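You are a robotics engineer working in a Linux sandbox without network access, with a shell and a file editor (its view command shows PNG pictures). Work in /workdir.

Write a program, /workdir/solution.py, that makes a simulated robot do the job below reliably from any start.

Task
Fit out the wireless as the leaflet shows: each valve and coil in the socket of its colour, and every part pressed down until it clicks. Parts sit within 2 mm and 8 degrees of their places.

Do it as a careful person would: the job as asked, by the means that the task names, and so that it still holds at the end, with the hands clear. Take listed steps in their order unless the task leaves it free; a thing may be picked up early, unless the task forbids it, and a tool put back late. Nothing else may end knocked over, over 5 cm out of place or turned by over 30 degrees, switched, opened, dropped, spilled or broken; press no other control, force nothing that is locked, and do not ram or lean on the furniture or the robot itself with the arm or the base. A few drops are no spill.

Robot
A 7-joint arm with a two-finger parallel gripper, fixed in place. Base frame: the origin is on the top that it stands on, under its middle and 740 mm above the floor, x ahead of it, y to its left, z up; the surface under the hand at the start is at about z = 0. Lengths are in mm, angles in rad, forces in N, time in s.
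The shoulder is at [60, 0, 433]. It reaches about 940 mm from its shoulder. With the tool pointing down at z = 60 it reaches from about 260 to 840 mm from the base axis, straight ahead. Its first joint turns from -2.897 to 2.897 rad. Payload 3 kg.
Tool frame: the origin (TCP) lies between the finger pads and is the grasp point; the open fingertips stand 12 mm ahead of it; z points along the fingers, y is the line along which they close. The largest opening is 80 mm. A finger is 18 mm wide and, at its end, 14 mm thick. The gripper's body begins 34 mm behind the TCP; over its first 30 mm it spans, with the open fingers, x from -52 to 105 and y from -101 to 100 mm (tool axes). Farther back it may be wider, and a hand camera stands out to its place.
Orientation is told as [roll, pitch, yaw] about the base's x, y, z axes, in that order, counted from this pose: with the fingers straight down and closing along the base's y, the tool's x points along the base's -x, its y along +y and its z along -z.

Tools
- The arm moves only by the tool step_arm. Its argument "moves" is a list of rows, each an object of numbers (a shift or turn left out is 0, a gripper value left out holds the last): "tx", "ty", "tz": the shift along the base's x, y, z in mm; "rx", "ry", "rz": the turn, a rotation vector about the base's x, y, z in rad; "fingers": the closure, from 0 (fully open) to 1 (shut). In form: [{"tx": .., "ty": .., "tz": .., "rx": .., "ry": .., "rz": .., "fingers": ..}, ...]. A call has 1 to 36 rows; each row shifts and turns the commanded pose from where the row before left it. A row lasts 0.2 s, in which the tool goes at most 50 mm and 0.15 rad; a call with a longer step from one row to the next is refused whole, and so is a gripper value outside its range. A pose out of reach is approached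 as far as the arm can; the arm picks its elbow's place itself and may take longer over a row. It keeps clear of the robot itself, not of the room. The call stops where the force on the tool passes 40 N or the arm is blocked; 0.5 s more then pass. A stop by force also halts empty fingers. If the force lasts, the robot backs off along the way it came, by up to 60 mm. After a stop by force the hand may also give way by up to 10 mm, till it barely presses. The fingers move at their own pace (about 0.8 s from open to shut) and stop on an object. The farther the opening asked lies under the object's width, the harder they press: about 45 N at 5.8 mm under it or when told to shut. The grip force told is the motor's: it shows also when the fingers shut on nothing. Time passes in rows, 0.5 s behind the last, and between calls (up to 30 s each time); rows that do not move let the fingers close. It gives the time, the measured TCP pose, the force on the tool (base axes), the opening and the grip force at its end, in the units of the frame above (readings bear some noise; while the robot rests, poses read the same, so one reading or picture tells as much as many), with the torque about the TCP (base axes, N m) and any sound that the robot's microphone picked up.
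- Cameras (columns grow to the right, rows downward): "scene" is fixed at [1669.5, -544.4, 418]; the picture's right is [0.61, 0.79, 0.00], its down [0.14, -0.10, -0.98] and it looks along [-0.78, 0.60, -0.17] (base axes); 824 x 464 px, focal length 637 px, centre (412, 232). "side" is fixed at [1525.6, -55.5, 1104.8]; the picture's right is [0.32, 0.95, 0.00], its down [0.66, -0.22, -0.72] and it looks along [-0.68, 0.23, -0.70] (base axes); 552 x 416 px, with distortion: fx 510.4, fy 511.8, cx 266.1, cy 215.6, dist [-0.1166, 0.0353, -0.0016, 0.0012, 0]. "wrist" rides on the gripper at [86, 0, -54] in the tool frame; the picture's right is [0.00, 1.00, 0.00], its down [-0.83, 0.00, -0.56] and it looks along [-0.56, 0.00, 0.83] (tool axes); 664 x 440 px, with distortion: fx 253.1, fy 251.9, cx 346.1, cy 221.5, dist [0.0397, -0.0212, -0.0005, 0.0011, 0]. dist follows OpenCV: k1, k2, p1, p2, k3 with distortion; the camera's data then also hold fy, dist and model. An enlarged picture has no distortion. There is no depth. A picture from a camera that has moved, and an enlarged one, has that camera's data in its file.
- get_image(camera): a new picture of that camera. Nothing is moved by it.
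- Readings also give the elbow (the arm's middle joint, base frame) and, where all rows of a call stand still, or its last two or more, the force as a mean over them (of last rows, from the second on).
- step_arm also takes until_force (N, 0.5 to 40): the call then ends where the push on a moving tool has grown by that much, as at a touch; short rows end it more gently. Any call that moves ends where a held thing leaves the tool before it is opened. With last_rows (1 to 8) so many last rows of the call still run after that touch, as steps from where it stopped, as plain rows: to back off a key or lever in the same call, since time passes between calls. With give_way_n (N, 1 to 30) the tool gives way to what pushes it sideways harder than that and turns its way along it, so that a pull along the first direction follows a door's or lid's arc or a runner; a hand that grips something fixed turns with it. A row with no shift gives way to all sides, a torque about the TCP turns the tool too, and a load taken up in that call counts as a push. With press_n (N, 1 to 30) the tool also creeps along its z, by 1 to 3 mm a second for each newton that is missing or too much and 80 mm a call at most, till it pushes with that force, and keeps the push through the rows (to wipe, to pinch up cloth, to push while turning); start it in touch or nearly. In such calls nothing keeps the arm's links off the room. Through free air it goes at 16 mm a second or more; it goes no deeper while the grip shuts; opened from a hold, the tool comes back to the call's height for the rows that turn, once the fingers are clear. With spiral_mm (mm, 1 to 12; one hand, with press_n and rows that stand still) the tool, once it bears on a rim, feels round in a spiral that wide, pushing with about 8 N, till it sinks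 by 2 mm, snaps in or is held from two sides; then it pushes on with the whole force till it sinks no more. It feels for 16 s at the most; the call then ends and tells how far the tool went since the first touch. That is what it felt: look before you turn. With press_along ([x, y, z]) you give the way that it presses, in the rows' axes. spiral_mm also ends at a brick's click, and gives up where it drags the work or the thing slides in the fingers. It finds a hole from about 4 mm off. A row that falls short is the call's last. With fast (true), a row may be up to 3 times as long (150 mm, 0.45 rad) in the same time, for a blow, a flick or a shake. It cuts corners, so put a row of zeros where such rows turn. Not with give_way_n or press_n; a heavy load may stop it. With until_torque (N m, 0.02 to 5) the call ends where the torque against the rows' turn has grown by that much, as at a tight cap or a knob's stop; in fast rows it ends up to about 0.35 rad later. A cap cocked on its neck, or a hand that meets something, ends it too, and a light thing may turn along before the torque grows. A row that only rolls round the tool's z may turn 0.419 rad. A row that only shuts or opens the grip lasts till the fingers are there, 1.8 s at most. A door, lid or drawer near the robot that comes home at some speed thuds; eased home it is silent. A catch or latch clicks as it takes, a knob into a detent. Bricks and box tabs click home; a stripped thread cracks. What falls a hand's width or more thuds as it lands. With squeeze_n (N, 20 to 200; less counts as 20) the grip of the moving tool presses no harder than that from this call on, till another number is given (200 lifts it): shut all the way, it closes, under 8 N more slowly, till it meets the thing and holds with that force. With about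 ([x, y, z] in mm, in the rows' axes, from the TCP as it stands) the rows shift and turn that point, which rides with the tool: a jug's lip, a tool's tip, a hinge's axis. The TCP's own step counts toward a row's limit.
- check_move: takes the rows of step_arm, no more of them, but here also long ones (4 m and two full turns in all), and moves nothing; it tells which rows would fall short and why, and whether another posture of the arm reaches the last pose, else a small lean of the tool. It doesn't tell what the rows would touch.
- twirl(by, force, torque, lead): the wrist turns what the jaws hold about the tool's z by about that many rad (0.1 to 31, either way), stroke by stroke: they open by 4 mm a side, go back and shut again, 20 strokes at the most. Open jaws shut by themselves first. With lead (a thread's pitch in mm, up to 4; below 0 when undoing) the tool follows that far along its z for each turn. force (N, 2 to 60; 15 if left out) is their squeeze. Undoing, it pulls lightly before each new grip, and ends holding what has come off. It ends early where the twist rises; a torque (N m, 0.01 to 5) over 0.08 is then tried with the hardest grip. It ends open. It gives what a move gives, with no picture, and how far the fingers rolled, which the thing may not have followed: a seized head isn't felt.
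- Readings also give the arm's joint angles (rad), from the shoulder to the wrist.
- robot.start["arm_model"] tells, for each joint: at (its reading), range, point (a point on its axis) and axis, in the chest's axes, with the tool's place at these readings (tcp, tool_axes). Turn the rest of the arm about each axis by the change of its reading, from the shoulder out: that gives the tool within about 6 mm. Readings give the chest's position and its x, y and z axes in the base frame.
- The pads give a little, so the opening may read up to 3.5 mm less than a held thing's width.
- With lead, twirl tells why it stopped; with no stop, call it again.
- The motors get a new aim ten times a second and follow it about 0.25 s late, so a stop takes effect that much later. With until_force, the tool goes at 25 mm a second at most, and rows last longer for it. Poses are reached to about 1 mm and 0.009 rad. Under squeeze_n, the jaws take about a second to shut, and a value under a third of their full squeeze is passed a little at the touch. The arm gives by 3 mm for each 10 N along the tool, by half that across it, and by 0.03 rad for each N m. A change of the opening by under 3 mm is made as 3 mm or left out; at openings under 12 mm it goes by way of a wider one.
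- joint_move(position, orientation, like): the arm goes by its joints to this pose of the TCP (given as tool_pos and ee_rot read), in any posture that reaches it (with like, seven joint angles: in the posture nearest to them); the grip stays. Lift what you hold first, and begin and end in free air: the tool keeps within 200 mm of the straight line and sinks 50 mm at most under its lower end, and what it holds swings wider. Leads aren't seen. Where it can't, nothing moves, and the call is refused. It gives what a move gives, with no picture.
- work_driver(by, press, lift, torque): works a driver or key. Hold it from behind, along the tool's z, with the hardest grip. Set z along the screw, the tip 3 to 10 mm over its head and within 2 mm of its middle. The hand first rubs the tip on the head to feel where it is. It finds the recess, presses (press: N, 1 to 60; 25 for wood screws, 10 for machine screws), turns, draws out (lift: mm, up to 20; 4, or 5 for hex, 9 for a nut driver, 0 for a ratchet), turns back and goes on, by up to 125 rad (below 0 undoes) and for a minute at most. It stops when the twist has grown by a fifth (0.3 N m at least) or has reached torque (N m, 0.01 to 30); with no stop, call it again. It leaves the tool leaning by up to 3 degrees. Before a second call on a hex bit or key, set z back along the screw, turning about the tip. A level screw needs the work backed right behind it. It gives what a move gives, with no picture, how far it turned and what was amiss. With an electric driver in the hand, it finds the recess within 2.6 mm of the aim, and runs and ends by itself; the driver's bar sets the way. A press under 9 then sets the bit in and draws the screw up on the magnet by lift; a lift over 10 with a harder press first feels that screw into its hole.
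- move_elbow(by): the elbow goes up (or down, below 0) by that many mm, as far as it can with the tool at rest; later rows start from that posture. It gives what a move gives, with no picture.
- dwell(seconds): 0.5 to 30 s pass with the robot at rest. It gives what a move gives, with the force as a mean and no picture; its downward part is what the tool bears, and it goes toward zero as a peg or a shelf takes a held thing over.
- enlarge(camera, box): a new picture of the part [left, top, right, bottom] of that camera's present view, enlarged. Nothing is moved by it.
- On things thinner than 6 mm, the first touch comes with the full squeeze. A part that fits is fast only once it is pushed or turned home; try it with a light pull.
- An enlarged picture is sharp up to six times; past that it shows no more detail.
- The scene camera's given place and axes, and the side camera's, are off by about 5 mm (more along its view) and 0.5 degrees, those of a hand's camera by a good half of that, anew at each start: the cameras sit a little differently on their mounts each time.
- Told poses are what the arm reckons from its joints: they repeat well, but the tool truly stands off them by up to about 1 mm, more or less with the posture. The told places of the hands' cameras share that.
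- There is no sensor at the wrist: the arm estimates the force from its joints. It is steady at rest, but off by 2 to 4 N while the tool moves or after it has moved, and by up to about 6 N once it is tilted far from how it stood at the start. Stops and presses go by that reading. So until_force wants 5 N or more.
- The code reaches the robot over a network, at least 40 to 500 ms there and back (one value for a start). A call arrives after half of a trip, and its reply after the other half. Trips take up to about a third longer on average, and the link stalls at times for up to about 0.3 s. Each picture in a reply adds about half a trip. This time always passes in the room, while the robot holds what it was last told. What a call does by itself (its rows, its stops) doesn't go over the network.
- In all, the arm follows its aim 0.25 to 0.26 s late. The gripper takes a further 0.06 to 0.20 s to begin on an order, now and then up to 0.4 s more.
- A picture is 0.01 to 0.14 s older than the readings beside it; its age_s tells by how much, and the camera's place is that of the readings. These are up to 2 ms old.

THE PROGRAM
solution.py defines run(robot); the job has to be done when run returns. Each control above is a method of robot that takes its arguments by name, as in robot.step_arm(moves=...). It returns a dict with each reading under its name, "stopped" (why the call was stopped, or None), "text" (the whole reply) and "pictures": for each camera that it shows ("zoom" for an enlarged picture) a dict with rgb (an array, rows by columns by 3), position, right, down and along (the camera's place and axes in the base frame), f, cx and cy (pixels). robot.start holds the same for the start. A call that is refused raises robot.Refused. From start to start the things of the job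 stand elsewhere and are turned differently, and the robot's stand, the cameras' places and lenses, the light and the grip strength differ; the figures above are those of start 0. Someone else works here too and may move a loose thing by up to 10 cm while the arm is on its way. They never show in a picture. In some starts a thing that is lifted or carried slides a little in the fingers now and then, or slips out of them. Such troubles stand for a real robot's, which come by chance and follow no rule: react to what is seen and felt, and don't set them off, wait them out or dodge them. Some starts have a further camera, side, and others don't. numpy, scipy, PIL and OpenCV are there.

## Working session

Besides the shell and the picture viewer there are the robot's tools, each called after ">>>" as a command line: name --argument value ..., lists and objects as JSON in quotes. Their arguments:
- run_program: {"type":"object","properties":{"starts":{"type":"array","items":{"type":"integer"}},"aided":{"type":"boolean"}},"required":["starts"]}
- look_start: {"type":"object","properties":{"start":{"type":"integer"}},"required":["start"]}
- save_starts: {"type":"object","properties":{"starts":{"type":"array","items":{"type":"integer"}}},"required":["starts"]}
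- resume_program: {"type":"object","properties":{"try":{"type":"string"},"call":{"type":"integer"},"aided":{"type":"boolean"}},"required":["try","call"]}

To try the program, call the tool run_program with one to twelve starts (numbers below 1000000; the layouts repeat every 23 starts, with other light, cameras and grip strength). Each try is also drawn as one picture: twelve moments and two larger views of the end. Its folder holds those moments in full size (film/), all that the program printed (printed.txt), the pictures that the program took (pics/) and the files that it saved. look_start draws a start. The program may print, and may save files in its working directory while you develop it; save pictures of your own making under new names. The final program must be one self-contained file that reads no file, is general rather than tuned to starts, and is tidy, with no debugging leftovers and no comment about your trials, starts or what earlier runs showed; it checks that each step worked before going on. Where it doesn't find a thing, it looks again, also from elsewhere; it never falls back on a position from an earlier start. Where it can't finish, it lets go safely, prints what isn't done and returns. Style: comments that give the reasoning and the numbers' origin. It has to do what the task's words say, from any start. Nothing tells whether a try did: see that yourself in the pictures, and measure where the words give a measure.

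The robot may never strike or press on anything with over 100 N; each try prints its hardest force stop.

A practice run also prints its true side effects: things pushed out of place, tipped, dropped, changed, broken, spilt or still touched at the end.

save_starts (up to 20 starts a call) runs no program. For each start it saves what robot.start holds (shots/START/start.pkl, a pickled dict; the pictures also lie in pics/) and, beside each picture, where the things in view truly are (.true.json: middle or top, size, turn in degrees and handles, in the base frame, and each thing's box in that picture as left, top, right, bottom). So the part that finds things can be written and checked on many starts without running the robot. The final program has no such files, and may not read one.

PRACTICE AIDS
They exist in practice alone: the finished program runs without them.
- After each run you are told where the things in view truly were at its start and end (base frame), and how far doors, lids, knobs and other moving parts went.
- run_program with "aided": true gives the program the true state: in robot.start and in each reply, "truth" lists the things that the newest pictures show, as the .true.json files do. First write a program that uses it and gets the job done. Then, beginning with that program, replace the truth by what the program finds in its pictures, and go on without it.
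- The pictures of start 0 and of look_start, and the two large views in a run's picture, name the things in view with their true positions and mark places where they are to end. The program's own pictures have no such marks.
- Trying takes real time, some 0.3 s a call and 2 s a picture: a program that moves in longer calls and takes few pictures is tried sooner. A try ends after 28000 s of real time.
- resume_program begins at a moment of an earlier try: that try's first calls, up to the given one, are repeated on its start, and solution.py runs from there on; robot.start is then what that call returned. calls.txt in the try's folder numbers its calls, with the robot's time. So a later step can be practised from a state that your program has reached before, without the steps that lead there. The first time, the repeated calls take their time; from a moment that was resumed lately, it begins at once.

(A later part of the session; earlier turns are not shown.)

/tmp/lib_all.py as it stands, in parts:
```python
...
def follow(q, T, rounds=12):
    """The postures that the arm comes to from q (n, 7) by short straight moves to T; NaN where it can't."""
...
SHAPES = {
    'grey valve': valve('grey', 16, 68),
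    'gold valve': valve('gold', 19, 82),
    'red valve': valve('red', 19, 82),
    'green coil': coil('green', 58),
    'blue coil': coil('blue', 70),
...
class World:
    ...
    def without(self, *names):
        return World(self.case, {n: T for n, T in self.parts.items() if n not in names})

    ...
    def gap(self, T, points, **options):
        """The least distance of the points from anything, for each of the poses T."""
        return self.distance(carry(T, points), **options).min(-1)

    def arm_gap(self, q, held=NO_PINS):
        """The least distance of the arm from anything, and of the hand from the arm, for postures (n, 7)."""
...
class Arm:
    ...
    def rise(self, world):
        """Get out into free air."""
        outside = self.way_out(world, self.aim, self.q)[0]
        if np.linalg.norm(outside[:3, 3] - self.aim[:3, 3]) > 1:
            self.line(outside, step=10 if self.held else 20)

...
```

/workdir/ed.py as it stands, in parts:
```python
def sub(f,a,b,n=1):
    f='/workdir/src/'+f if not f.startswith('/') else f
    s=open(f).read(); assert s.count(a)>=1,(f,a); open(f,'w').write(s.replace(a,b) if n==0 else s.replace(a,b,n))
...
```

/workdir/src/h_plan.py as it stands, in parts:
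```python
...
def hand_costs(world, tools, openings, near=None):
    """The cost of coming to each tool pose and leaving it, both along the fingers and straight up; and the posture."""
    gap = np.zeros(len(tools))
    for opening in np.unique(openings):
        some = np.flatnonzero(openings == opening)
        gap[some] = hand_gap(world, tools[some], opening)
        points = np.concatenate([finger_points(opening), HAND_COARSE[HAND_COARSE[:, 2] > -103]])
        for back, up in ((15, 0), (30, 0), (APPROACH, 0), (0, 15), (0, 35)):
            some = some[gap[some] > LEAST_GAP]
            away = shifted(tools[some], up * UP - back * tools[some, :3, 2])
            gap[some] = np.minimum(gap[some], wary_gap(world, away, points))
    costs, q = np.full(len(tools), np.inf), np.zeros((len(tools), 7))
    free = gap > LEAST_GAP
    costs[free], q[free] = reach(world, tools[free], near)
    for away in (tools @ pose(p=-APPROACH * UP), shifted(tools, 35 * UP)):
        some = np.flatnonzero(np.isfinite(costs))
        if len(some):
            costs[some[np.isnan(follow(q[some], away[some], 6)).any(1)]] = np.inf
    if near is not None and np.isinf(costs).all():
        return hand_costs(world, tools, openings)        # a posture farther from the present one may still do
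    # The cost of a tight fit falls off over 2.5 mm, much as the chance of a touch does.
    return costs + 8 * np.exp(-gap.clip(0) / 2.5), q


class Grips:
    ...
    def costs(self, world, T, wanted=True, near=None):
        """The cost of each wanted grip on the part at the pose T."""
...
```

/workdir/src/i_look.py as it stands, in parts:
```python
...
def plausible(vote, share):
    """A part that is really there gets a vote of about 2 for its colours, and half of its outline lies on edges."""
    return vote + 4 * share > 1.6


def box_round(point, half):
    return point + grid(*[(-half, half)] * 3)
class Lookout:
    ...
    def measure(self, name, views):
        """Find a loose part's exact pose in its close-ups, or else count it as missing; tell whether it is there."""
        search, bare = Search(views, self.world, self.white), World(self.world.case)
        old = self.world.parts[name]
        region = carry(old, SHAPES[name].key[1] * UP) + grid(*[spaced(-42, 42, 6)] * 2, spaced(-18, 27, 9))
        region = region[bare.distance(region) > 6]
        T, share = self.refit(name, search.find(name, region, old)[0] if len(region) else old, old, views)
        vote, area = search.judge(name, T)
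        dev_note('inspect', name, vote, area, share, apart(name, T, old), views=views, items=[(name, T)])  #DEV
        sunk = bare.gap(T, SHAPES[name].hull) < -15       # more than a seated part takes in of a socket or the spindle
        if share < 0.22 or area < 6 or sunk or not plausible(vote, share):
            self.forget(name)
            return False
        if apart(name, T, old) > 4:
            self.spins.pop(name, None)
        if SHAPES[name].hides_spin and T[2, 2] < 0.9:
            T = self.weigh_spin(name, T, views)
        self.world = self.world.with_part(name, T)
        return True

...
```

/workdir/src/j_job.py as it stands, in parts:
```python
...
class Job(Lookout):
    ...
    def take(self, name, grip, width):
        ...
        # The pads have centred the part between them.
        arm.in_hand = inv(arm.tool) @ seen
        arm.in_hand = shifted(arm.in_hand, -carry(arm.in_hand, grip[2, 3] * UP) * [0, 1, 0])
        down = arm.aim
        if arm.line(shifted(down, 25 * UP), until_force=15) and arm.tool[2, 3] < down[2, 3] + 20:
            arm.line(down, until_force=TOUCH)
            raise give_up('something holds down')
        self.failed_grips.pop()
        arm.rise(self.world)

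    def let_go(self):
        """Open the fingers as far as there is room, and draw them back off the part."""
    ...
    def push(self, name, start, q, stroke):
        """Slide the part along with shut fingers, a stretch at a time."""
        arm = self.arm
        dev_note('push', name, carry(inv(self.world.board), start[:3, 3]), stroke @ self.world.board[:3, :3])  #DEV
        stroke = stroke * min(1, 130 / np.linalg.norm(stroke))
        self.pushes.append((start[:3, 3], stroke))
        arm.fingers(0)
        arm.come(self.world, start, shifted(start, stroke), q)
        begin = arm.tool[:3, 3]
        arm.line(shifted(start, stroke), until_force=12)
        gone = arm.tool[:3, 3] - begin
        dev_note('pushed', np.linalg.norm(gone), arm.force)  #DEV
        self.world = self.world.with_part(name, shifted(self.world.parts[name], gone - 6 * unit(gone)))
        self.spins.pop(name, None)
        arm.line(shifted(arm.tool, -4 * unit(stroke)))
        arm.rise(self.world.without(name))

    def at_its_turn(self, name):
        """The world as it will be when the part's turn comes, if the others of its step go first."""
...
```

```bash
cd /workdir; cat src/c_shapes.py; cat dev.py
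```

```text
# --------------------------------------------------------------------------
# Shapes.  All sizes were read off enlarged, calibrated wrist pictures.
# --------------------------------------------------------------------------

def box_distance(points, low, high):
    x, y, z = [np.abs(points[..., k] - (low[k] + high[k]) / 2) - (high[k] - low[k]) / 2 for k in range(3)]
    return np.sqrt(x.clip(0) ** 2 + y.clip(0) ** 2 + z.clip(0) ** 2) + np.minimum(np.maximum(np.maximum(x, y), z), 0)


def post_distance(points, x, y, radius, top):
    side, above = np.hypot(points[..., 0] - x, points[..., 1] - y) - radius, points[..., 2] - top
    return np.hypot(np.maximum(side, 0), np.maximum(above, 0)) + np.minimum(np.maximum(side, above), 0)


def box_faces(low, high, step):
    """Points on a box's faces, with their normals."""
    points, normals = [], []
    for axis, (sign, end) in itertools.product(range(3), ((-1, low), (1, high))):
        face = grid(*[[end[k]] if k == axis else spaced(low[k], high[k], step) for k in range(3)])
        points.append(face)
        normals.append(np.tile(sign * np.eye(3)[axis], (len(face), 1)))
    return np.concatenate(points), np.concatenate(normals)


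def box_points(low, high, step):
    return np.unique(box_faces(low, high, step)[0], axis=0)


def ring(radius, z, count):
    a = np.arange(count) * 2 * np.pi / count
    return np.stack([radius * np.cos(a), radius * np.sin(a), np.full(count, float(z))], 1)


PIN_LENGTH, PIN_RADIUS, HOLE_RADIUS = 11.0, 2.0, 2.15
PIN_PROFILE = [(-11, 0, 'pin'), (-11, 1, 'pin'), (-9, 2, 'pin'), (0, 2, 'pin')]
FOUR_PINS, TWO_PINS, NO_PINS = ring(8, 0, 4), ring(9.5, 0, 2), np.zeros((0, 3))
# The base hides the pins from the camera until the fingers are tilted by 25 degrees.
PINS_IN_VIEW = ((25, 35, 50, 70), (1.5, 0, 0, 2))
ANY_TILT = ((-80, -20, 10, 50, 80), (4, 1, 0, 0, 3))


class Shape:
    """A turned body with pins and bars; z runs up its axis from the face that it seats on.

    profile lists (z, radius, colour of the stretch that follows), from the axis at the
    bottom round to the axis at the top.  key is its most telling colour and the height of that.
    grips lists the heights where the pads may take it.  seating gives the tilts of the fingers from its
    axis (degrees) at which it may be seated, with a cost for each.  lies is how far the axis is from
    upright when the part lies on the table; squat tells that it falls back upright from a tilt of 45 degrees.
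    """

    least_outline = 120       # fewer points of outline than this prove little: any clutter fits them

    def __init__(self, profile, key=None, pins=NO_PINS, bars=(), grips=(), seating=PINS_IN_VIEW, lies=90, squat=False):
        self.profile, self.key, self.pins, self.bars = profile, key, pins, bars
        self.grips, self.seating, self.lies, self.squat = grips, seating, lies * DEG, squat
        self.z, self.r = np.array([p[:2] for p in profile], float).T
        self.top = max([self.z.max()] + [high[2] for _, high in bars])
        self.bottom = -PIN_LENGTH if len(pins) else 0.0
        self.middle = np.array([0, 0, (self.top + self.bottom) / 2])
        self.pieces = [(self, np.zeros(3))]
        self.hides_spin = len(pins) > 0 and not bars      # only the pins tell how it is turned
        self.points, self.normals, self.colours = self.surface(4.0)
        tips = [pins + [0, 0, z] for z in (-PIN_LENGTH, -PIN_LENGTH / 2)]
        self.hull = np.concatenate([self.surface(7.0)[0]] + tips + ([wire_points(7.0)] if bars else []))
        self.reach = np.linalg.norm(self.hull - self.middle, axis=1).max()
        # Distances from the turned body, tabulated over (z, radius) in cells of 0.25 mm.
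        solid = np.zeros((640, 240), np.uint8)
        outline = np.stack([self.r, self.z + 32], 1)
        cv2.fillPoly(solid, [np.round(outline * 4).astype(np.int32)], 1)
        self.table = (ndimage.distance_transform_edt(1 - solid) - ndimage.distance_transform_edt(solid)
                      + np.where(solid, 1.0, 0.0)) / 4

    def surface(self, step):
        """Points about step apart on the body and the bars, with normals and colour names."""
        points, normals, colours = [], [], []
        for (z0, r0, colour), (z1, r1, _) in zip(self.profile, self.profile[1:]):
            length = np.hypot(z1 - z0, r1 - r0)
            rows = max(1, round(length / step))
            for t in (np.arange(rows) + 0.5) / rows if step < 5 else np.arange(rows) / rows:
                r = r0 + t * (r1 - r0)
                count = max(1, round(2 * np.pi * r / step * (min(1, length / step) if step < 5 else 1)))
                points.append(ring(r, z0 + t * (z1 - z0), count))
                normals.append(ring((z1 - z0) / length, (r0 - r1) / length, count))
                colours += [colour] * count
        for low, high in self.bars:
            inset = 2 * (step < 5)
            p, n = box_faces(np.add(low, inset), np.subtract(high, inset), step)
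            points.append(p + inset * n)
            normals.append(n)
            colours += ['beech'] * len(p)
        return np.concatenate(points), np.concatenate(normals), np.array(colours)

    def distance(self, points, pins=True, wires=True):
        """Signed distance from points, given in the shape's frame."""
        z, r = (points[..., 2] + 32) * 4, np.hypot(points[..., 0], points[..., 1]) * 4
        i, j = np.clip(z, 0, 639), np.minimum(r, 239)
        d = self.table[(i + 0.5).astype(int), (j + 0.5).astype(int)]
        beyond = np.hypot(z - i, r - j) / 4
        d = np.where(beyond > 0, np.hypot(d, beyond), d)
        for pin in self.pins if pins else ():
            along = points[..., 2] - np.clip(points[..., 2], PIN_RADIUS - PIN_LENGTH, 0)
            d = np.minimum(d, np.sqrt((points[..., 0] - pin[0]) ** 2 + (points[..., 1] - pin[1]) ** 2 + along ** 2)
                           - PIN_RADIUS)
        for low, high in self.bars:
            d = np.minimum(d, box_distance(points, low, high))
        if self.bars and wires:
            half = WIRES[0] / np.sqrt(2) + 1
            d = np.minimum(d, box_distance((points - [0, 0, CROSS]) @ turn(1, 45 * DEG),
                                           (-half, -1, -half), (half, 1, half)))
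        return d

    def width(self, height):
        """How wide the shape is between pads that are centred at this height."""
        radii = np.interp(height + np.array([-7, 0, 7]), self.z, self.r)
        return 2 * max([radii.max()] + [high[1] for _, high in self.bars])


# The aerial's bars cross at this height; three square turns of wire have these half diagonals.
CROSS, WIRES = 88.0, (40.0, 33.0, 26.0)


def wire_points(step):
    t = spaced(0, 1, step / (WIRES[0] * np.sqrt(2)))
    return np.concatenate([np.stack([sx * WIRES[0] * t, 0 * t, CROSS + sz * WIRES[0] * (1 - t)], 1)
                           for sx in (-1, 1) for sz in (-1, 1)])


def valve(colour, radius, top):
    return Shape([(0, 0, 'brown'), (0, 16, 'brown'), (20, 16, 'brown'), (20, 15, colour), (32, radius, colour),
                  (top - 25, radius, colour), (top - 15, 11.8, 'black'), (top - 5, 11.5, 'black'),
                  (top - 1, 7, 'black'), (top, 0, None)], (colour, top / 2 + 3), FOUR_PINS,
                 grips=[10] + list(spaced(36, top - 27, 4)))


def coil(colour, top):
    return Shape([(0, 0, 'brown'), (0, 16, 'brown'), (20, 16, 'brown'), (20, 19, 'brown'), (24, 19, 'brown'),
                  (24, 18, colour), (top - 4, 18, 'brown'), (top - 4, 19, 'brown'), (top, 19, 'brown'), (top, 0, None)],
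                 (colour, top / 2 + 10), TWO_PINS, grips=[10] + list(spaced(34, top - 14, 4)) + [top - 3])


SHAPES = {
    'grey valve': valve('grey', 16, 68),
    'gold valve': valve('gold', 19, 82),
    'red valve': valve('red', 19, 82),
    'green coil': coil('green', 58),
    'blue coil': coil('blue', 70),
    'can': Shape([(0, 0, 'dark'), (0, 23, 'metal'), (0, 25.5, 'metal'), (90, 25.5, 'metal'), (93, 23.5, 'metal'),
                  (93, 0, None)], ('metal', 46), grips=spaced(40, 80, 8), seating=ANY_TILT),
    # The aerial lies on its base and its mast's tip, the knob on the rims of its skirt and its top.
    'aerial': Shape([(0, 0, 'brown'), (0, 16, 'brown'), (20, 16, 'brown'), (20, 0, None)], ('brown', 10), TWO_PINS,
                    bars=[((-3.8, -3.8, 20), (3.8, 3.8, 135)), ((-45, -3, CROSS - 4), (45, 3, CROSS + 4))],
                    grips=(10, 33, 37, 112, 124), seating=((-90, -20, 0, 30, 90), (5, 1, 0, 0, 3)), lies=96),
    'knob': Shape([(0, 0, 'brown'), (0, 13, 'cream'), (0, 27, 'cream'), (4, 27, 'cream'), (4, 13.3, 'brown'),
                   (23.5, 13.7, 'brown'), (27, 11, 'brown'), (27, 0, None)], ('brown', 14), grips=(2, 14, 17, 20),
                  seating=((-40, -10, 10, 50, 80), (6, 2, 0, 0, 3)), lies=123, squat=True),
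}

# The leaflet's steps 2 to 7; the parts of one step may go in either order.
STEPS = (('grey valve',), ('can',), ('gold valve', 'red valve'), ('aerial',), ('green coil', 'blue coil'), ('knob',))

# The work board's frame: origin on the table under the board's middle, x along the rack,
# y from the rack to the case.  The case's frame has the same axes, under the case's middle.
BOARD_TOP, RACK_TOP, PANEL_TOP, SOCKET_TOP, SPINDLE_TOP = 10.0, 24.0, 68.0, 80.0, 82.0
CASE_ON_BOARD = pose(p=(0, 65, 0))
CASE_BOX = ((-140, -80, BOARD_TOP), (140, 80, PANEL_TOP))
NAME_PLATE = ((-52, -80.5, 28), (52, -79, 50))
TABLE_BOX = ((-600, -425, -30), (600, 372, 0))
BOARD_BOX = ((-310, -165, 0), (310, 165, BOARD_TOP))
RACK_BOXES = (((-190, -127.5, 0), (190, -82.5, RACK_TOP)), ((220, -42.5, 0), (270, 2.5, RACK_TOP)))
RACK_HOLES = [(x, -105) for x in (-160, -80, 0, 80, 160)] + [(245, -20)]
LEAFLET_BOX = ((160, 168, 0), (580, 362, 266))
LEAFLET_LEAN = 20 * DEG
# Each socket's place on the case, its radius and its colour.
SOCKETS = {'grey valve': (-98, 38, 22, 'grey'), 'gold valve': (-28, 38, 20, 'gold'), 'red valve': (38, 38, 20, 'red'),
           'aerial': (105, 38, 20, 'cream'), 'green coil': (-98, -40, 20, 'green'), 'blue coil': (-28, -40, 20, 'blue')}
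SPINDLE = (70, -40)
SEATS = {name: (x, y, SOCKET_TOP) for name, (x, y, _, _) in SOCKETS.items()}
SEATS.update({'can': (-98, 38, PANEL_TOP), 'knob': SPINDLE + (PANEL_TOP,)})
# The robot's stand in the base frame, and its foot, its column and the pole behind it (x, y, radius, top).
STAND_BOX = ((-195, -142, 68), (150, 214, 101))
ROBOT_POSTS = ((0, 30, 135, 70), (50, 0, 110, 520), (-140, 165, 55, 2000))


class Landmarks:
    """Shapes at fixed places, which are fitted to a picture as one."""

    least_outline = 40

    def __init__(self, pieces):
        self.pieces = [(shape, np.array(place, float)) for shape, place in pieces]


def hole(radius):
    return Shape([(0, radius + 1, 'top'), (0, radius, 'dark'), (0, 0, None)])


def stud(radius, height, bevel):
    return Shape([(-height, 0, 'foot'), (-height, radius, 'side'), (-bevel, radius, 'bevel'),
                  (0, radius - bevel, 'top'), (0, 0, None)])


PIN_HOLE = hole(HOLE_RADIUS)
CASE_MARKS = Landmarks([(stud(radius, SOCKET_TOP - PANEL_TOP, 1), (x, y, SOCKET_TOP))
                        for x, y, radius, _ in SOCKETS.values()]
                       + [(PIN_HOLE, pin + SEATS[name]) for name in SOCKETS for pin in SHAPES[name].pins]
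                       + [(stud(3, SPINDLE_TOP - PANEL_TOP, 0.5), SPINDLE + (SPINDLE_TOP,))])
RACK_MARKS = Landmarks([(hole(12), (x, y - CASE_ON_BOARD[1, 3], RACK_TOP)) for x, y in RACK_HOLES])


def hole_distance(points):
    """Distance of points in the board's frame from the nearest of the rack's holes, below 0 inside one."""
    return np.sqrt(np.min([(points[..., 0] - x) ** 2 + (points[..., 1] - y) ** 2 for x, y in RACK_HOLES], 0)) - 12


@functools.cache
def one_finger():
    """Points on a shut finger in the tool frame: the pad, the slanting shank and the root."""
    tip = box_points((-9, 0, -6), (9, 14, 12), 4.7)
    tip[:, 2] -= np.where((tip[:, 2] > 11) & (np.abs(tip[:, 0]) > 8), 2.5, 0)
    shank = box_points((-10, 8, -22), (10, 15, -6), 6)
    shank[:, 1] += (-6 - shank[:, 2]) * 0.65
    return np.concatenate([tip, shank, box_points((-10.5, 12, -34), (10.5, 26, -22), 7)])


def finger_points(opening):
    one = one_finger() + [0, opening / 2, 0]
    return np.concatenate([one, one * [1, -1, 1]])


def hand_points(step):
    """Points on the gripper's body, the camera on its stalk, the block opposite and the flange."""
    body = box_points((-1, -102, -102), (1, 102, -34), np.minimum(step, 11) * 1.0)
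    body = np.concatenate([body[np.abs(body[:, 0]) > 0.5], grid((-0.5, 0, 0.5), spaced(-102, 102, step), [-34]),
                           grid((-0.5, 0, 0.5), (-102, 102), spaced(-102, -34, step))])
    body[:, 0] *= np.interp(-body[:, 2], (34, 42, 80), (18, 22, 31))
    camera = box_points((-13, -13, -13), (13, 13, 13), step) @ turn(1, -34 * DEG).T + [92.5, 0, -64]
    stalk = box_points((0, -5, -5), (56, 5, 5), step) @ turn(1, -22 * DEG).T + [30, 0, -93]
    flange = [ring(45, z, int(290 / step)) for z in spaced(-155, -106, 2 * step)]
    return np.concatenate([body, camera, stalk, box_points((-52, -17, -84), (-30, 17, -44), step),
                           box_points((-38, -90, -142), (38, -44, -106), 2 * step),
                           box_points((-12, 44, -127), (12, 103, -102), 2 * step)] + flange)


HAND_FINE, HAND_COARSE = hand_points(8), hand_points(24)

# Balls that cover the arm: (index into links(), centre in that link's frame, radius).
ARM_BALLS = ([(3, (-88, 0, z), 52) for z in (40, 0, -35)] + [(3, (-40, 0, 0), 55), (3, (0, -12, 0), 58)]
             + [(2, (0, 72, 0), 60), (2, (0, 70, -60), 52), (2, (0, 55, -125), 50), (2, (0, 20, -190), 66),
                (2, (0, 0, -260), 66), (1, (-50, -20, 70), 75), (1, (0, 40, 0), 72), (1, (0, -40, 0), 72)])


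class World:
    """What stands where: the case on its board, and the parts.  All that is under the level counts as solid."""

    def __init__(self, case, parts=(), level=0.0):
        self.case, self.board, self.parts, self.level = case, case @ inv(CASE_ON_BOARD), dict(parts), level

    def without(self, *names):
        return World(self.case, {n: T for n, T in self.parts.items() if n not in names})

    def with_part(self, name, T):
        return World(self.case, {**self.parts, name: T})

    def seat(self, name):
        return self.case @ pose(p=SEATS[name])

    def edge_distances(self, points):
        """How far the points lie outside the table's edge, and outside the board's."""
        x, y, _ = carry(inv(self.board), points).T
        return [np.max([low[0] - x, x - high[0], low[1] - y, y - high[1]], 0) for low, high in (TABLE_BOX, BOARD_BOX)]

    def precarious(self, name):
        """Whether a touch could roll the part over the board's edge, which gives it the speed to leave the table."""
        shape, T = SHAPES[name], self.parts[name]
        board = self.edge_distances(carry(T, shape.middle) + np.outer((0, -35, 35), np.cross(UP, T[:3, 2])))[1]
        return abs(T[2, 2]) < 0.25 and not shape.bars and board[0] < 3 and board.max() > 0

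    def solids(self):
        """Each thing as (its frame, a box round it in that frame, its distance function)."""
        def box(corners):
            return corners, lambda p: box_distance(p, *corners)

        def post(x, y, r, top):
            return ((x - r, y - r, 0), (x + r, y + r, top)), lambda p: post_distance(p, x, y, r, top)

        def rack(corners):
            return corners, lambda p: np.maximum(box_distance(p, *corners), -hole_distance(p))

        def leaflet(p):
            front = (LEAFLET_BOX[0][1] - p[:, 1]) * np.cos(LEAFLET_LEAN) + p[:, 2] * np.sin(LEAFLET_LEAN)
            return np.maximum(box_distance(p, *LEAFLET_BOX), front)

        on_case = [box(CASE_BOX), post(*SPINDLE, 3, SPINDLE_TOP)] + [post(*s[:3], SOCKET_TOP) for s in SOCKETS.values()]
        solids = ([(self.board,) + solid for solid in [rack(c) for c in RACK_BOXES] + [(LEAFLET_BOX, leaflet)]]
                  + [(self.case,) + solid for solid in on_case]
                  + [(np.eye(4),) + solid for solid in [box(STAND_BOX)] + [post(*p) for p in ROBOT_POSTS]]
                  + [(T, (SHAPES[n].hull.min(0) - 1, SHAPES[n].hull.max(0) + 1), SHAPES[n].distance)
                     for n, T in self.parts.items()] + [(self.board,) + box(BOARD_BOX)])
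        corners = [carry(T, grid(*np.transpose(bounds))) for T, bounds, _ in solids]
        return [(inv(T), c.min(0), c.max(0), measure) for (T, _, measure), c in zip(solids, corners)]

    def distance(self, points, floor=True, within=40.0):
        """Distance of points (..., 3) from the nearest thing; exact only up to `within`."""
        flat = points.reshape(-1, 3)
        x, y, z = np.ascontiguousarray(flat.T, np.float32)
        d = np.minimum(z - self.level, within) if floor else np.full(len(z), within, np.float32)
        span = np.array([(c.min(initial=np.inf) - within, c.max(initial=-np.inf) + within) for c in (x, y, z)])
        for to_local, low, high, measure in self.solids if floor else self.solids[:-1]:
            if (low < span[:, 1]).all() and (high > span[:, 0]).all():
                low, high = (low - within).tolist(), (high + within).tolist()
                near = np.flatnonzero((z < high[2]) & (x > low[0]) & (x < high[0]) & (y > low[1]) & (y < high[1]))
                d[near] = np.minimum(d[near], measure(carry(to_local, flat[near])))
        return d.reshape(points.shape[:-1])

    def gap(self, T, points, **options):
        """The least distance of the points from anything, for each of the poses T."""
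        return self.distance(carry(T, points), **options).min(-1)

    def arm_gap(self, q, held=NO_PINS):
        """The least distance of the arm from anything, and of the hand from the arm, for postures (n, 7)."""
        frames = links(q)
        centres = np.stack([carry(frames[k], c) for k, c, _ in ARM_BALLS], 1)
        radii = np.array([r for _, _, r in ARM_BALLS])
        gap = (self.distance(centres, within=120.0) - radii).min(1)
        hand = carry(frames[-1], np.concatenate([HAND_COARSE[HAND_COARSE[:, 2] > -103][::2], held]))
        own = np.linalg.norm(hand[:, :, None] - centres[:, None, 7:10], axis=-1) - radii[7:10]
        return np.minimum(gap, own.min((1, 2)) + 10)



import pickle, time, traceback
DEV = {'views': [], 'notes': [], 'arm': None, 'setbacks': 0}
np.set_printoptions(suppress=True, precision=2, linewidth=200)


def dev_view(view, arm, reply):
    view.index = len(DEV['views'])
    d = dict(view.__dict__); d['rgb'] = cv2.imencode('.png', view.rgb.astype(np.uint8))[1]
    d['truth'] = reply.get('truth'); d['q'] = arm.q
    DEV['views'].append(d); DEV['arm'] = arm


def dev_grip(in_hand):
    G = inv(in_hand); z = G[:3, 2]
    return 'h%.0f a%.0f t%.0f' % (G[2, 3], np.arctan2(-G[2, 0], -z[2]) / DEG, np.arctan2(G[1, 1], G[0, 1]) / DEG)


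def dev_note(*what, views=(), **more):
    def f(x):
        return '%.2f' % x if isinstance(x, (float, np.floating)) else str(x)
    text = ' '.join(map(f, what))
    t = DEV['arm'].reply['time_s'] if DEV['arm'] else 0
    line = '%d t%.0f %s %s' % (len(DEV['notes']), t, text, ['v%d' % v.index for v in views][-2:] if views else '')
    job = DEV.get('job')
    DEV['notes'].append(dict(more, line=line, views=[v.index for v in views], parts=dict(job.world.parts) if job and job.world else {},
                             seated=set(job.seated) if job else set(), q=job.arm.q if job else None, in_hand=job.arm.in_hand if job else None))


def dev_setback():
    DEV['setbacks'] += 1
    dev_note('!! SETBACK', traceback.format_exc().strip().splitlines()[-1])
    if DEV['setbacks'] > DEV_MAX_SETBACKS:
        raise RuntimeError('too many setbacks')


DEV_MAX_SETBACKS = 8
_run = run
_init = Job.__init__


def _dev_init(self, robot):
    _init(self, robot); DEV['job'] = self


Job.__init__ = _dev_init


def run(robot):
    t0 = time.time()
    try:
        _run(robot)
    except Exception:
        dev_note('!! CRASH', traceback.format_exc()[-900:])
        print(traceback.format_exc()[-200:])
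    job = DEV['job']
    print('seated', len(job.seated), 'setbacks', DEV['setbacks'], 'sim %.0f real %.0f cpu %.0f' % (job.arm.reply['time_s'], time.time() - t0, time.process_time()), 'views', len(DEV['views']))
    open('notes.txt', 'w').write('\n'.join(n['line'] for n in DEV['notes']) + '\n')
    pickle.dump({'views': DEV['views'], 'notes': DEV['notes']}, open('log.pkl', 'wb'))


_note = Arm.note


def _dev_reply(self, reply):
    _note(self, reply)
    if reply.get('stopped') and 'as much as was asked' not in str(reply['stopped']) and DEV['arm']:
        import re
        kind = re.sub(r'[-0-9.]+', '', str(reply['stopped']))
        DEV.setdefault('stops', []).append(kind)
        if DEV['stops'].count(kind) < 3 or '40' in str(reply['stopped']):
            dev_note('  stopped', str(reply['stopped'])[:150], traceback.extract_stack()[-3].name, traceback.extract_stack()[-4].name)


Arm.note = _dev_reply
```

```bash
cd /workdir; pkill -f fake.py; cp -r src src_022; cat > /tmp/e.py <<'EOF'
from ed import *
sub('h_plan.py','''        if len(some):
            costs[some[np.isnan(follow(q[some], away[some], 6)).any(1)]] = np.inf
''','''        if len(some):
            there = follow(q[some], away[some], 6)
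            costs[some[np.isnan(there).any(1) | (world.arm_gap(np.nan_to_num(there)) < 0)]] = np.inf
''')
sub('j_job.py','''        arm.rise(self.world.without(name))

    def at_its_turn''','''        arm.rise(self.world)

    def at_its_turn''')
sub('i_look.py','''    """A part that is really there gets a vote of about 2 for its colours, and half of its outline lies on edges."""
    return vote + 4 * share > 1.6''','''    """A part that is really there gets a vote of about 2 for its colours, and half of its outline lies on edges.

    Glare can spoil the colours, so plain edges count by themselves.
    """
    return max(vote, -0.4) + 4 * share > 1.6''')
sub('i_look.py','''        sunk = bare.gap(T, SHAPES[name].hull) < -15       # more than a seated part takes in of a socket or the spindle
''','''        body = SHAPES[name].hull[SHAPES[name].hull[:, 2] > 0]
        sunk = bare.gap(T, body) < -4        # deeper in something solid than a fit is ever off
''')
EOF
PYTHONPATH=. python /tmp/e.py; cat t37.py; cat src/g_find.py | head -230
```

```text
from data import *
import re
np.set_printoptions(suppress=True, precision=1, linewidth=200)
rows=[]
for f in sorted(glob.glob('runs/019*/log.pkl')+glob.glob('runs/02*/log.pkl')):
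    L=pickle.load(open(f,'rb')); case=[n for n in L['notes'] if 'white' in n][0]['case']; bare=World(case)
    for n in L['notes']:
        m=re.search(r' (inspect|search) [a-z ]+ (\S+) (\S+) (\S+) ',n['line'])
        if m and n.get('items'):
            name,T=n['items'][0]; h=SHAPES[name].hull; g=bare.gap(T,h[h[:,2]>0]); vote,area,share=map(float,m.groups()[1:])
            key={'grey valve':'grey radio','gold valve':'gold radio','red valve':'red radio','green coil':'green tun','blue coil':'blue tun'}.get(name,name)
            tr=[t for k in range(n['views'][-1],-1,-1) for t in (L['views'][k]['truth'] or []) if key in t['name']]
            err=np.linalg.norm(middle_of(name,T)-tr[0]['centre']) if tr else np.nan
            rows.append((m.group(1),err,vote,area,share,g))
            if m.group(1)=='inspect' and (g<-4 or err>8 or vote+4*share<2.2): print(f[5:-8],n['line'].split('[')[0][:60],'gap %.1f err %.0f'%(g,err))
print(len(rows))


# --------------------------------------------------------------------------
# Finding the parts by their colours
# --------------------------------------------------------------------------

# Colours measured against the grey socket's, as log(red / green), log(blue / green) and log brightness: the
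# three means, the three spreads, and the correlation of the first two.  The backgrounds' spreads in
# brightness are doubled for shadows and patches of sun.
COLOURS = {
    'pine': (0.22, -0.38, 0.20, 0.035, 0.045, 0.30, -0.7),
    'board': (0.15, -0.28, -0.25, 0.030, 0.035, 0.40, -0.6),
    'beech': (0.31, -0.39, -0.05, 0.035, 0.050, 0.28, -0.6),
    'mahogany': (0.37, -0.21, -0.55, 0.090, 0.090, 0.40, 0.0),
    'dark': (0.08, -0.09, -0.96, 0.050, 0.060, 0.35, -0.6),
    'black': (0.05, -0.09, -0.85, 0.075, 0.110, 0.33, -0.8),
    'brown': (0.20, -0.14, -0.83, 0.060, 0.075, 0.25, -0.6),
    'cream': (0.09, -0.18, 0.08, 0.028, 0.032, 0.30, -0.7),
    'metal': (0.04, -0.06, 0.11, 0.035, 0.045, 0.30, -0.8),
    'grey': (0.01, -0.02, -0.06, 0.030, 0.030, 0.25, -0.7),
    'gold': (0.25, -0.78, 0.15, 0.040, 0.100, 0.30, -0.4),
    'red': (0.93, -0.14, 0.00, 0.140, 0.060, 0.30, -0.5),
    'green': (-0.54, -0.44, -0.28, 0.100, 0.060, 0.30, 0.6),
    'blue': (-0.28, 0.43, -0.03, 0.070, 0.055, 0.30, -0.8),
}
MATERIALS = list(COLOURS)


def grey_socket_colour(views, case):
    points = carry(case, ring(15, SOCKET_TOP, 30) + (SOCKETS['grey valve'][:2] + (0,)))
    return np.median(np.concatenate([sample(view.rgb, view.project(points))[view.clear(points)] for view in views]), 0)


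def likelihoods(rgb, white):
    """The log likelihood of each material at each pixel: long-tailed, and with a floor for odd colours."""
    log = np.log(rgb / white + 0.1).astype(np.float32)
    features = log[..., 0] - log[..., 1], log[..., 2] - log[..., 1], log.max(-1)
    layers = []
    for *numbers, rho in COLOURS.values():
        a, b, light = [(f - mean) / spread for f, mean, spread in zip(features, numbers[:3], numbers[3:])]
        square = (a * a - 2 * rho * a * b + b * b) / (1 - rho ** 2) + light * light
        layers.append(np.log((1 + square / 5) ** -4 / float(np.prod(numbers[3:]) * np.sqrt(1 - rho ** 2)) + 1))
    return np.stack(layers, -1)


def draw_world(view, world, uv):
    """What should show at the pixels uv (n, 2): its distance, and its material ('' where that isn't known)."""
    rays = view.rays(uv)
    depth, material = np.full(len(uv), 3000.0), np.full(len(uv), '', 'U8')

    def enter(t, hit, name):
        nearer = hit & (t > 0) & (t < depth)
        depth[nearer], material[nearer] = t[nearer], np.broadcast_to(name, len(uv))[nearer]

    def local(T):
        return carry(inv(T), view.eye), rays @ T[:3, :3] + 1e-12

    def box(T, corners, side, top=None):
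        eye, way = local(T)
        ends = (np.array(corners)[:, None] - eye) / way
        t = ends.min(0).max(1)
        point = eye + t[:, None] * way
        enter(t, t < ends.max(0).min(1), side if top is None else np.where(top(point), 'dark', side))

    def post(T, x, y, radius, top, name):
        eye, way = local(T @ pose(p=(x, y, 0)))
        a, b = (way[:, :2] ** 2).sum(1), way[:, :2] @ eye[:2]
        square = b * b - a * (eye[:2] @ eye[:2] - radius ** 2)
        near, far = [(sign * np.sqrt(square.clip(0)) - b) / a for sign in (-1, 1)]
        ends = (np.array([[0], [top]]) - eye[2]) / way[:, 2]
        t = np.maximum(near, ends.min(0))
        enter(t, (square > 0) & (t < np.minimum(far, ends.max(0))), name)

    box(world.board, TABLE_BOX, 'pine')
    box(world.board, BOARD_BOX, 'board')
    for corners in RACK_BOXES:
        box(world.board, corners, 'beech', lambda p: hole_distance(p) < 0)
    box(world.case, CASE_BOX, 'mahogany', lambda p: (np.abs(p[:, :2]) < np.subtract(CASE_BOX[1][:2], 5)).all(1))
    box(world.case, NAME_PLATE, '')
    box(np.eye(4), STAND_BOX, '')
    box(world.board, (LEAFLET_BOX[0], LEAFLET_BOX[1][:2] + (2,)), '')
    box(world.board @ pose(turn(0, -LEAFLET_LEAN), LEAFLET_BOX[0]), ((0, 0, 0), (420, 5, 330)), '')
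    for place in ROBOT_POSTS:
        post(np.eye(4), *place, '')
    for x, y, radius, colour in SOCKETS.values():
        post(world.case, x, y, radius, SOCKET_TOP, colour)
    return depth, material


def draw_part(view, name, T, uv):
    """The part's distance at the pixels uv, found by stepping along their rays; infinite where it doesn't show."""
    shape, depth = SHAPES[name], np.full(len(uv), np.inf)
    eye, way = carry(inv(T), view.eye), view.rays(uv) @ T[:3, :3]
    t = way @ (shape.middle - eye)
    near = np.flatnonzero(np.linalg.norm(eye + t[:, None] * way - shape.middle, axis=1) < shape.reach + 2)
    t = t[near] - shape.reach
    for _ in range(30):
        gap = shape.distance(eye + t[:, None] * way[near], wires=False) - 1
        t += gap
    depth[near[gap < 0.3]] = t[gap < 0.3]
    return depth


class Search:
    """Looks for parts in a set of views, by how much better than the bare scene they explain the colours."""

    def __init__(self, views, world, white):
        self.views, self.world, self.maps = views, world, []
        for view in views:
            small = cv2.blur(view.rgb, (3, 3))[::2, ::2]
            uv = grid(*map(range, small.shape[:2]))[:, ::-1] * 2
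            depth, material = draw_world(view, world, uv)
            material = material.reshape(small.shape[:2])
            like = likelihoods(small, white)
            # Some part not yet found may show anywhere, and next to a border between two materials either may.
            plain = like.max(-1) - 3
            for k, name in enumerate(MATERIALS):
                plain = np.maximum(plain, like[..., k] * ndimage.maximum_filter(material == name, 3))
            # A colour that is clipped in only some channels has a false hue.
            clipped = (small.max(-1) > 250) & (small.min(-1) < 220)
            known = ndimage.minimum_filter(material != '', 3) & (view.open_view[::2, ::2] > 0) & ~clipped
            known[[0, -1]] = known[:, [0, -1]] = False
            self.maps.append((uv, depth.reshape(known.shape), known, np.maximum(like - plain[..., None], -3)))
        self.covers = {}
        for name, T in world.parts.items():
            self.place(name, T)

    def place(self, name, T):
        self.world = self.world.with_part(name, T)
        self.covers[name] = [draw_part(view, name, T, uv).reshape(depth.shape)
                             for view, (uv, depth, _, _) in zip(self.views, self.maps)]

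    def remove(self, name):
        self.world = self.world.without(name)
        del self.covers[name]

    def evidence(self, name):
        """For each view: how far one can see, and the votes, leaving out what the other parts explain."""
        layers = []
        for k, (_, depth, known, votes) in enumerate(self.maps):
            others = np.min([c[k] for n, c in self.covers.items() if n != name] + [np.full(depth.shape, np.inf)], 0)
            layers.append((np.where(known & (others > depth), depth, 0), votes))
        return layers

    def votes(self, layers, points, colours):
        """For each view: the votes for these colours at the points (..., n, 3), and where they count."""
        for view, (depth, votes) in zip(self.views, layers):
            u, v = np.moveaxis(np.clip(view.project(points) / 2 + 0.5, 0, np.array(depth.shape[::-1]) - 1), -1, 0)
            u, v = u.astype(int), v.astype(int)
            back = view.eye - points
            distance = np.sqrt(np.einsum('...i,...i->...', back, back))
            yield votes[v, u, colours], distance < depth[v, u] + 5, back / distance[..., None]

    def score(self, layers, name, T, every=1):
        """The votes summed over the part's visible area at the poses T, and that area (cm2, all views together)."""
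        shape = SHAPES[name]
        colours = np.array([MATERIALS.index(c) for c in shape.colours[::every]])
        normals = shape.normals[::every] @ np.swapaxes(T[:, :3, :3], 1, 2)
        total = area = 0
        for vote, shown, back in self.votes(layers, carry(T, shape.points[::every]), colours):
            cosine = np.einsum('...i,...i->...', normals, back).clip(0)
            facing = cosine * shown * (0.16 * every)
            # Bare metal that mirrors the table has no colour of its own.
            mirrors = (colours == MATERIALS.index('metal')) & (2 * cosine * normals[..., 2] - back[..., 2] < 0.1)
            vote = np.where(mirrors, np.maximum(vote, 0), vote)
            total, area = total + (facing * vote).sum(1), area + facing.sum(1)
        return total, area

    def seeds(self, layers, name, region):
        """The few places of the region where the views agree best on the part's telling colour."""
        key = SHAPES[name].key
        patch = grid((-9, 0, 9), (-9, 0, 9), [0])
        total = sum((np.maximum(vote, -0.5) * shown).sum(1) for vote, shown, _ in
                    self.votes(layers, region[:, None] + patch, MATERIALS.index(key[0])))
        seeds = []
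        for _ in range(6):
            seeds.append(region[total.argmax()])
            total = np.where(np.linalg.norm(region - seeds[-1], axis=1) < 22, -np.inf, total)
        return np.array(seeds)

    def polish(self, layers, name, T):
        """Improve a pose by trying random ones round it, ever more narrowly; the part has to rest on something."""
        shape, draw = SHAPES[name], np.random.default_rng(0)
        middle, others = pose(p=shape.middle), self.world.without(name)
        spread = np.array([5, 5, 5, 0.2, 0.2, 0.4 * bool(shape.bars)])
        for _ in range(16):
            x = draw.normal(0, 1, (80, 6)) * spread * draw.uniform(0.2, 1.4, (80, 1))
            x[0] = 0
            tries = T @ middle @ small_motion(x) @ inv(middle)
            total, area = self.score(layers, name, tries, 2)
            gap = np.abs(others.gap(tries, shape.hull[::3], within=25.0) - 0.5)
            total = total - 0.03 * area.max() * np.maximum(gap - 2, 0)
            best = total.argmax()
            T, spread = tries[best], 0.88 * spread
        return T, total[best]

    def find(self, name, region, guess=None):
        """The part's best pose with its telling colour in the region, the mean vote for it, and the area seen."""
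        shape, layers = SHAPES[name], self.evidence(name)
        axes = [frame_along(from_above(np.arange(0, 360, step) * DEG, lean * DEG))
                for lean, step in ((0, 360), (25, 45), (50, 24), (72, 18), (90, 15), (108, 18), (135, 45), (180, 360))]
        spins = turn(2, np.arange(0, 180, 30 if shape.bars else 180) * DEG)
        turns = pose((np.concatenate(axes)[:, None] @ spins).reshape(-1, 3, 3)) @ pose(p=(0, 0, -shape.key[1]))
        tries = (pose(p=self.seeds(layers, name, region))[:, None] @ turns).reshape(-1, 4, 4)
        holes = carry(self.world.board, np.c_[RACK_HOLES, [RACK_TOP] * len(RACK_HOLES)])
        holes = holes[np.linalg.norm(holes[:, None] - region, axis=-1).min(1) < 30]
        tries = np.concatenate([tries, pose(self.world.board[:3, :3] @ spins, holes[:, None]).reshape(-1, 4, 4)])
        total = self.score(layers, name, tries, 3)[0]
        starts = [] if guess is None else [guess]
        for _ in range(5):
            starts.append(tries[total.argmax()])
            near = np.linalg.norm(tries[:, :3, 3] - starts[-1][:3, 3], axis=1) < 45
            total = np.where(near & (tries[:, :3, 2] @ starts[-1][:3, 2] > 0.8), -np.inf, total)
        T = max((self.polish(layers, name, start) for start in starts), key=lambda found: found[1])[0]
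        return (T,) + self.judge(name, T)

    def judge(self, name, T):
        """The mean vote for the part at this pose, and the area seen."""
        total, area = self.score(self.evidence(name), name, T[None])
        return total[0] / max(area[0], 1), area[0]
```

```bash
cd /workdir; (timeout 570 python fake.py 0 11 0 real > fk/a.log 2>&1 &) ; timeout 570 python fake.py 12 22 0 real > fk/b.log 2>&1; cat fk/a.log fk/b.log
```

```text
0 real0 OK  drops 0 takes 11 push 0 touch 0 0 cpu 90 
1 real1 OK  drops 0 takes 12 push 4 touch 0 0 cpu 187 
2 real2 OK  drops 0 takes 10 push 0 touch 0 0 cpu 91 
3 real3 OK  drops 0 takes 11 push 1 touch 0 0 cpu 87 
4 real4 OK  drops 0 takes 10 push 1 touch 0 0 cpu 81 
12 real12 OK  drops 0 takes 10 push 0 touch 4 -5 cpu 81 
13 real13 OK  drops 0 takes 11 push 0 touch 0 0 cpu 84 
14 real14 OK  drops 0 takes 8 push 0 touch 0 0 cpu 56 
15 real15 OK  drops 0 takes 14 push 0 touch 0 0 cpu 106 
16 real16 OK  drops 0 takes 10 push 0 touch 0 0 cpu 85 
17 real17 OK  drops 0 takes 9 push 0 touch 0 0 cpu 64 
18 real18 OK  drops 0 takes 9 push 0 touch 0 0 cpu 69 
```

```bash
cd /workdir; grep -B8 -A3 TOUCH fk/12.txt | head -50; grep -v "beside\|press\|spin\|held\|sight\|enter\|touched\|at grip\|gripped\|before" fk/1.txt | head -90
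```

```text
58 t156   seat costs 4.71 
59 t162   spin grey valve 0 20.00 all 0 48.09 
60 t162 held grey valve 0.60 True 0.00 h15 a55 t90 ['v0', 'v0']
61 t162 sight 0.60 [0. 0. 0.] ['v0']
62 t164   entering [ 0.  -0.  13.5] [-0.  0. -0.] 
63 t165   touched [ 0.  0. -0.] [0. 0. 0.] 
64 t165 in grey valve [0, 0] 0 [0. 0.] [0. 0.] True 
65 t165   press [ 0.  -0.  -1.5] [0. 0. 0.] True 
66 t165 ## TOUCH row -1.23 45.00 press 
67 t166   press [ 0.  0. -3.] [0. 0. 0.] True 
68 t166 ## TOUCH row -2.73 45.00 press 
69 t167   press [ 0.   0.  -4.5] [0. 0. 0.] True 
70 t167 ## TOUCH row -4.23 45.00 press 
71 t168   press [-0. -0. -6.] [0. 0. 0.] True 
72 t168 ## TOUCH row -5.03 45.00 seat 
73 t168 pressed grey valve True [ 0.  -0.  -6.8] [0. 0. 0.] 
74 t172 check grey valve 0.60 2.00 30.00 [0. 0. 0.] ['v0']
75 t172 == next can [] 
0 t13 case [430.77 -74.89  -0.58] 24 
1 t30 search red valve 2.00 30.00 0.60 ['v0', 'v0']
2 t30 search blue coil 2.00 30.00 0.60 ['v0', 'v0']
3 t30 search green coil 2.00 30.00 0.60 ['v0', 'v0']
4 t30 search gold valve 2.00 30.00 0.60 ['v0', 'v0']
5 t30 search can 2.00 30.00 0.60 ['v0', 'v0']
6 t30 search grey valve 2.00 30.00 0.60 ['v0', 'v0']
7 t30 search knob 2.00 30.00 0.60 ['v0', 'v0']
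8 t30 search aerial 2.00 30.00 0.60 ['v0', 'v0']
9 t40 inspect red valve 2.00 30.00 0.60 0.00 ['v0', 'v0']
11 t46 inspect blue coil 2.00 30.00 0.60 0.00 ['v0', 'v0']
13 t53 inspect green coil 2.00 30.00 0.60 0.00 ['v0', 'v0']
15 t66 inspect gold valve 2.00 30.00 0.60 0.00 ['v0', 'v0']
17 t75 inspect can 2.00 30.00 0.60 0.00 ['v0', 'v0']
18 t83 inspect grey valve 2.00 30.00 0.60 0.00 ['v0', 'v0']
20 t92 inspect knob 2.00 30.00 0.60 0.00 ['v0', 'v0']
21 t99 inspect aerial 2.00 30.00 0.60 0.00 ['v0', 'v0']
22 t99 == next grey valve ['can', 'gold valve', 'green coil', 'knob'] 
23 t111 inspect can 2.00 30.00 0.60 0.00 ['v0', 'v0']
31 t117 inspect knob 2.00 30.00 0.60 0.00 ['v0', 'v0']
39 t117 grip knob 12.62 h28 a-0 t90 27.26 
40 t119   escape None [ 1.44  0.73 -0.62  2.61  0.06  1.    0.48] [ 0.39  0.43 -0.3   2.87  2.34  0.18  1.45] 
41 t120   swing None [ 1.29  0.82 -0.75  2.29 -0.07  1.17  0.32] [ 0.39  0.43 -0.3   2.87  2.34  0.18  1.45] 
46 t147   seat costs 0.54 
47 t147 park knob [-100. -310.    0.] [0. 0. 1.] 
49 t163 == next grey valve ['can', 'gold valve', 'green coil'] 
50 t177 inspect can 2.00 30.00 0.60 0.00 ['v0', 'v0']
58 t177 push can [-164.24  -61.42   35.25] [-15.49 145.18   0.  ] 
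59 t179   escape None [ 0.27  0.8  -0.85  2.28  0.51  1.3  -1.78] [-0.88  0.34  0.07  2.76  1.16  0.43  1.02] 
60 t180   swing None [ 0.29  0.73 -0.93  2.28  0.44  1.36 -1.77] [-0.88  0.34  0.07  2.76  1.16  0.43  1.02] 
61 t193 pushed 130.00 [0. 0. 0.] 
62 t195 == next grey valve ['gold valve', 'green coil'] 
63 t205 inspect gold valve 2.00 30.00 0.60 0.00 ['v0', 'v0']
72 t217 inspect green coil 2.00 30.00 0.60 0.00 ['v0', 'v0']
81 t217 push green coil [-46.22 -65.92  32.32] [-82.52  24.21   0.  ] 
82 t224 pushed 86.00 [0. 0. 0.] 
83 t226 == next grey valve ['gold valve'] 
84 t235 inspect gold valve 2.00 30.00 0.60 0.00 ['v0', 'v0']
93 t235 push gold valve [-76.77 -37.27  31.82] [185.99   1.69   0.  ] 
94 t242 pushed 130.00 [0. 0. 0.] 
95 t244 == next grey valve ['gold valve'] 
96 t252 inspect gold valve 2.00 30.00 0.60 0.22 ['v0', 'v0']
105 t252 push gold valve [ 47.45 -36.14  31.82] [46.    0.42  0.  ] 
106 t258 pushed 46.00 [0. 0. 0.] 
107 t260 == next grey valve [] 
108 t272 inspect grey valve 2.00 30.00 0.60 0.00 ['v0', 'v0']
117 t272 grip grey valve 9.32 h40 a60 t80 32.00 
123 t282   seat costs 0.89 
129 t291 in grey valve [0, 0] 0 [0. 0.] [ 0. -0.] True 
135 t298 check grey valve 0.60 2.00 30.00 [ 0. -0.  0.] ['v0']
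136 t298 == next can [] 
137 t311 inspect can 2.00 30.00 0.60 1.67 ['v0', 'v0']
144 t311 grip can 8.98 h82 a70 t110 51.00 
145 t313   escape None [-0.41  0.33 -0.09  2.51  0.1   1.15 -1.28] [-0.06  0.27  0.29  2.91 -0.84  0.54 -0.65] 
146 t314   swing None [-0.43  0.4  -0.11  2.31  0.07  1.28 -1.29] [-0.06  0.27  0.29  2.91 -0.84  0.54 -0.65] 
151 t330   seat costs 0.68 
156 t339 in can [0, 0] 0 [ 0. -0.] [0. 0.] True 
162 t346 check can 0.60 2.00 30.00 [ 0. -0.  0.] ['v0']
163 t347 == next gold valve [] 
164 t360 inspect gold valve 2.00 30.00 0.60 0.25 ['v0', 'v0']
171 t360 grip gold valve 17.51 h50 a-100 t-80 38.00 
176 t374   seat costs inf 
177 t374 park gold valve [-382.26 -340.75   18.71] [-0.5   0.87  0.  ] 
179 t390 == next gold valve [] 
180 t399 inspect gold valve 2.00 30.00 0.60 0.82 ['v0', 'v0']
187 t399 grip gold valve 1.21 h49 a45 t100 38.00 
193 t416   seat costs 1.17 
199 t433 in gold valve [0, 0] 0 [ 0. -0.] [-0. -0.] True 
205 t439 check gold valve 0.60 2.00 30.00 [ 0. -0.  0.] ['v0']
206 t440 == next red valve [] 
207 t455 inspect red valve 2.00 30.00 0.60 0.00 ['v0', 'v0']
213 t455 grip red valve 15.96 h47 a100 t90 38.00 
219 t474   seat costs inf 
220 t474 park red valve [-292.76 -340.74   19.  ] [0.5  0.87 0.  ] 
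223 t489 == next red valve [] 
224 t503 inspect red valve 2.00 30.00 0.60 0.82 ['v0', 'v0']
230 t503 grip red valve 1.04 h40 a45 t90 38.00 
236 t514   seat costs 1.07 
242 t526 in red valve [0, 0] 0 [ 0. -0.] [-0.  0.] True 
248 t533 check red valve 0.60 2.00 30.00 [0. 0. 0.] ['v0']
249 t534 == next aerial [] 
250 t541 inspect aerial 2.00 30.00 0.60 0.00 ['v0', 'v0']
254 t541 grip aerial 1.34 h114 a-0 t90 7.60 
259 t552   seat costs 0.26 
264 t559 in aerial [0, 0] 0 [-0. -0.] [0. 0.] True 
270 t566 check aerial 0.60 2.00 30.00 [ 0. -0.  0.] ['v0']
271 t567 == next green coil [] 
272 t578 inspect green coil 2.00 30.00 0.60 1.70 ['v0', 'v0']
276 t578 grip green coil 15.99 h39 a-80 t-70 36.00 
281 t591   seat costs 8.35 
```

```bash
cd /workdir; cat build.py; python build.py final; python - <<'EOF'
import ast,re
s=open('solution.py').read()
print(len(s.splitlines()), max(len(l) for l in s.splitlines()))
names=set(re.findall(r'^\s*(?:def|class) (\w+)',s,re.M))|set(n.id for a in ast.parse(s).body if isinstance(a,ast.Assign) for t in a.targets for n in ast.walk(t) if isinstance(n,ast.Name))
print([n for n in names if len(re.findall(r'\b'+n+r'\b',s))<2]); print([l for l in s.splitlines() if 'dev_' in l or 'DEV' in l or 'open(' in l])
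EOF
python -m pyflakes solution.py 2>&1 | head
```

```text
import glob,sys,re
src=''.join(open(f).read() for f in sorted(glob.glob('/workdir/src/[a-z]_*.py')))
if 'final' in sys.argv:
    src=''.join(l for l in src.splitlines(True) if not l.rstrip().endswith('#DEV'))
    src=re.sub(r'\n{4,}','\n\n\n',src)
    assert 'dev_' not in src
else:
    src+=open('/workdir/dev.py').read()
    for a in sys.argv[1:]: src+='\n'+open(a).read()
compile(src,'solution.py','exec')
open('/workdir/solution.py','w').write(src); print(len(src.splitlines()),'lines')
2568 lines
2568 120
[]
[]
python3.13: No module named pyflakes
```

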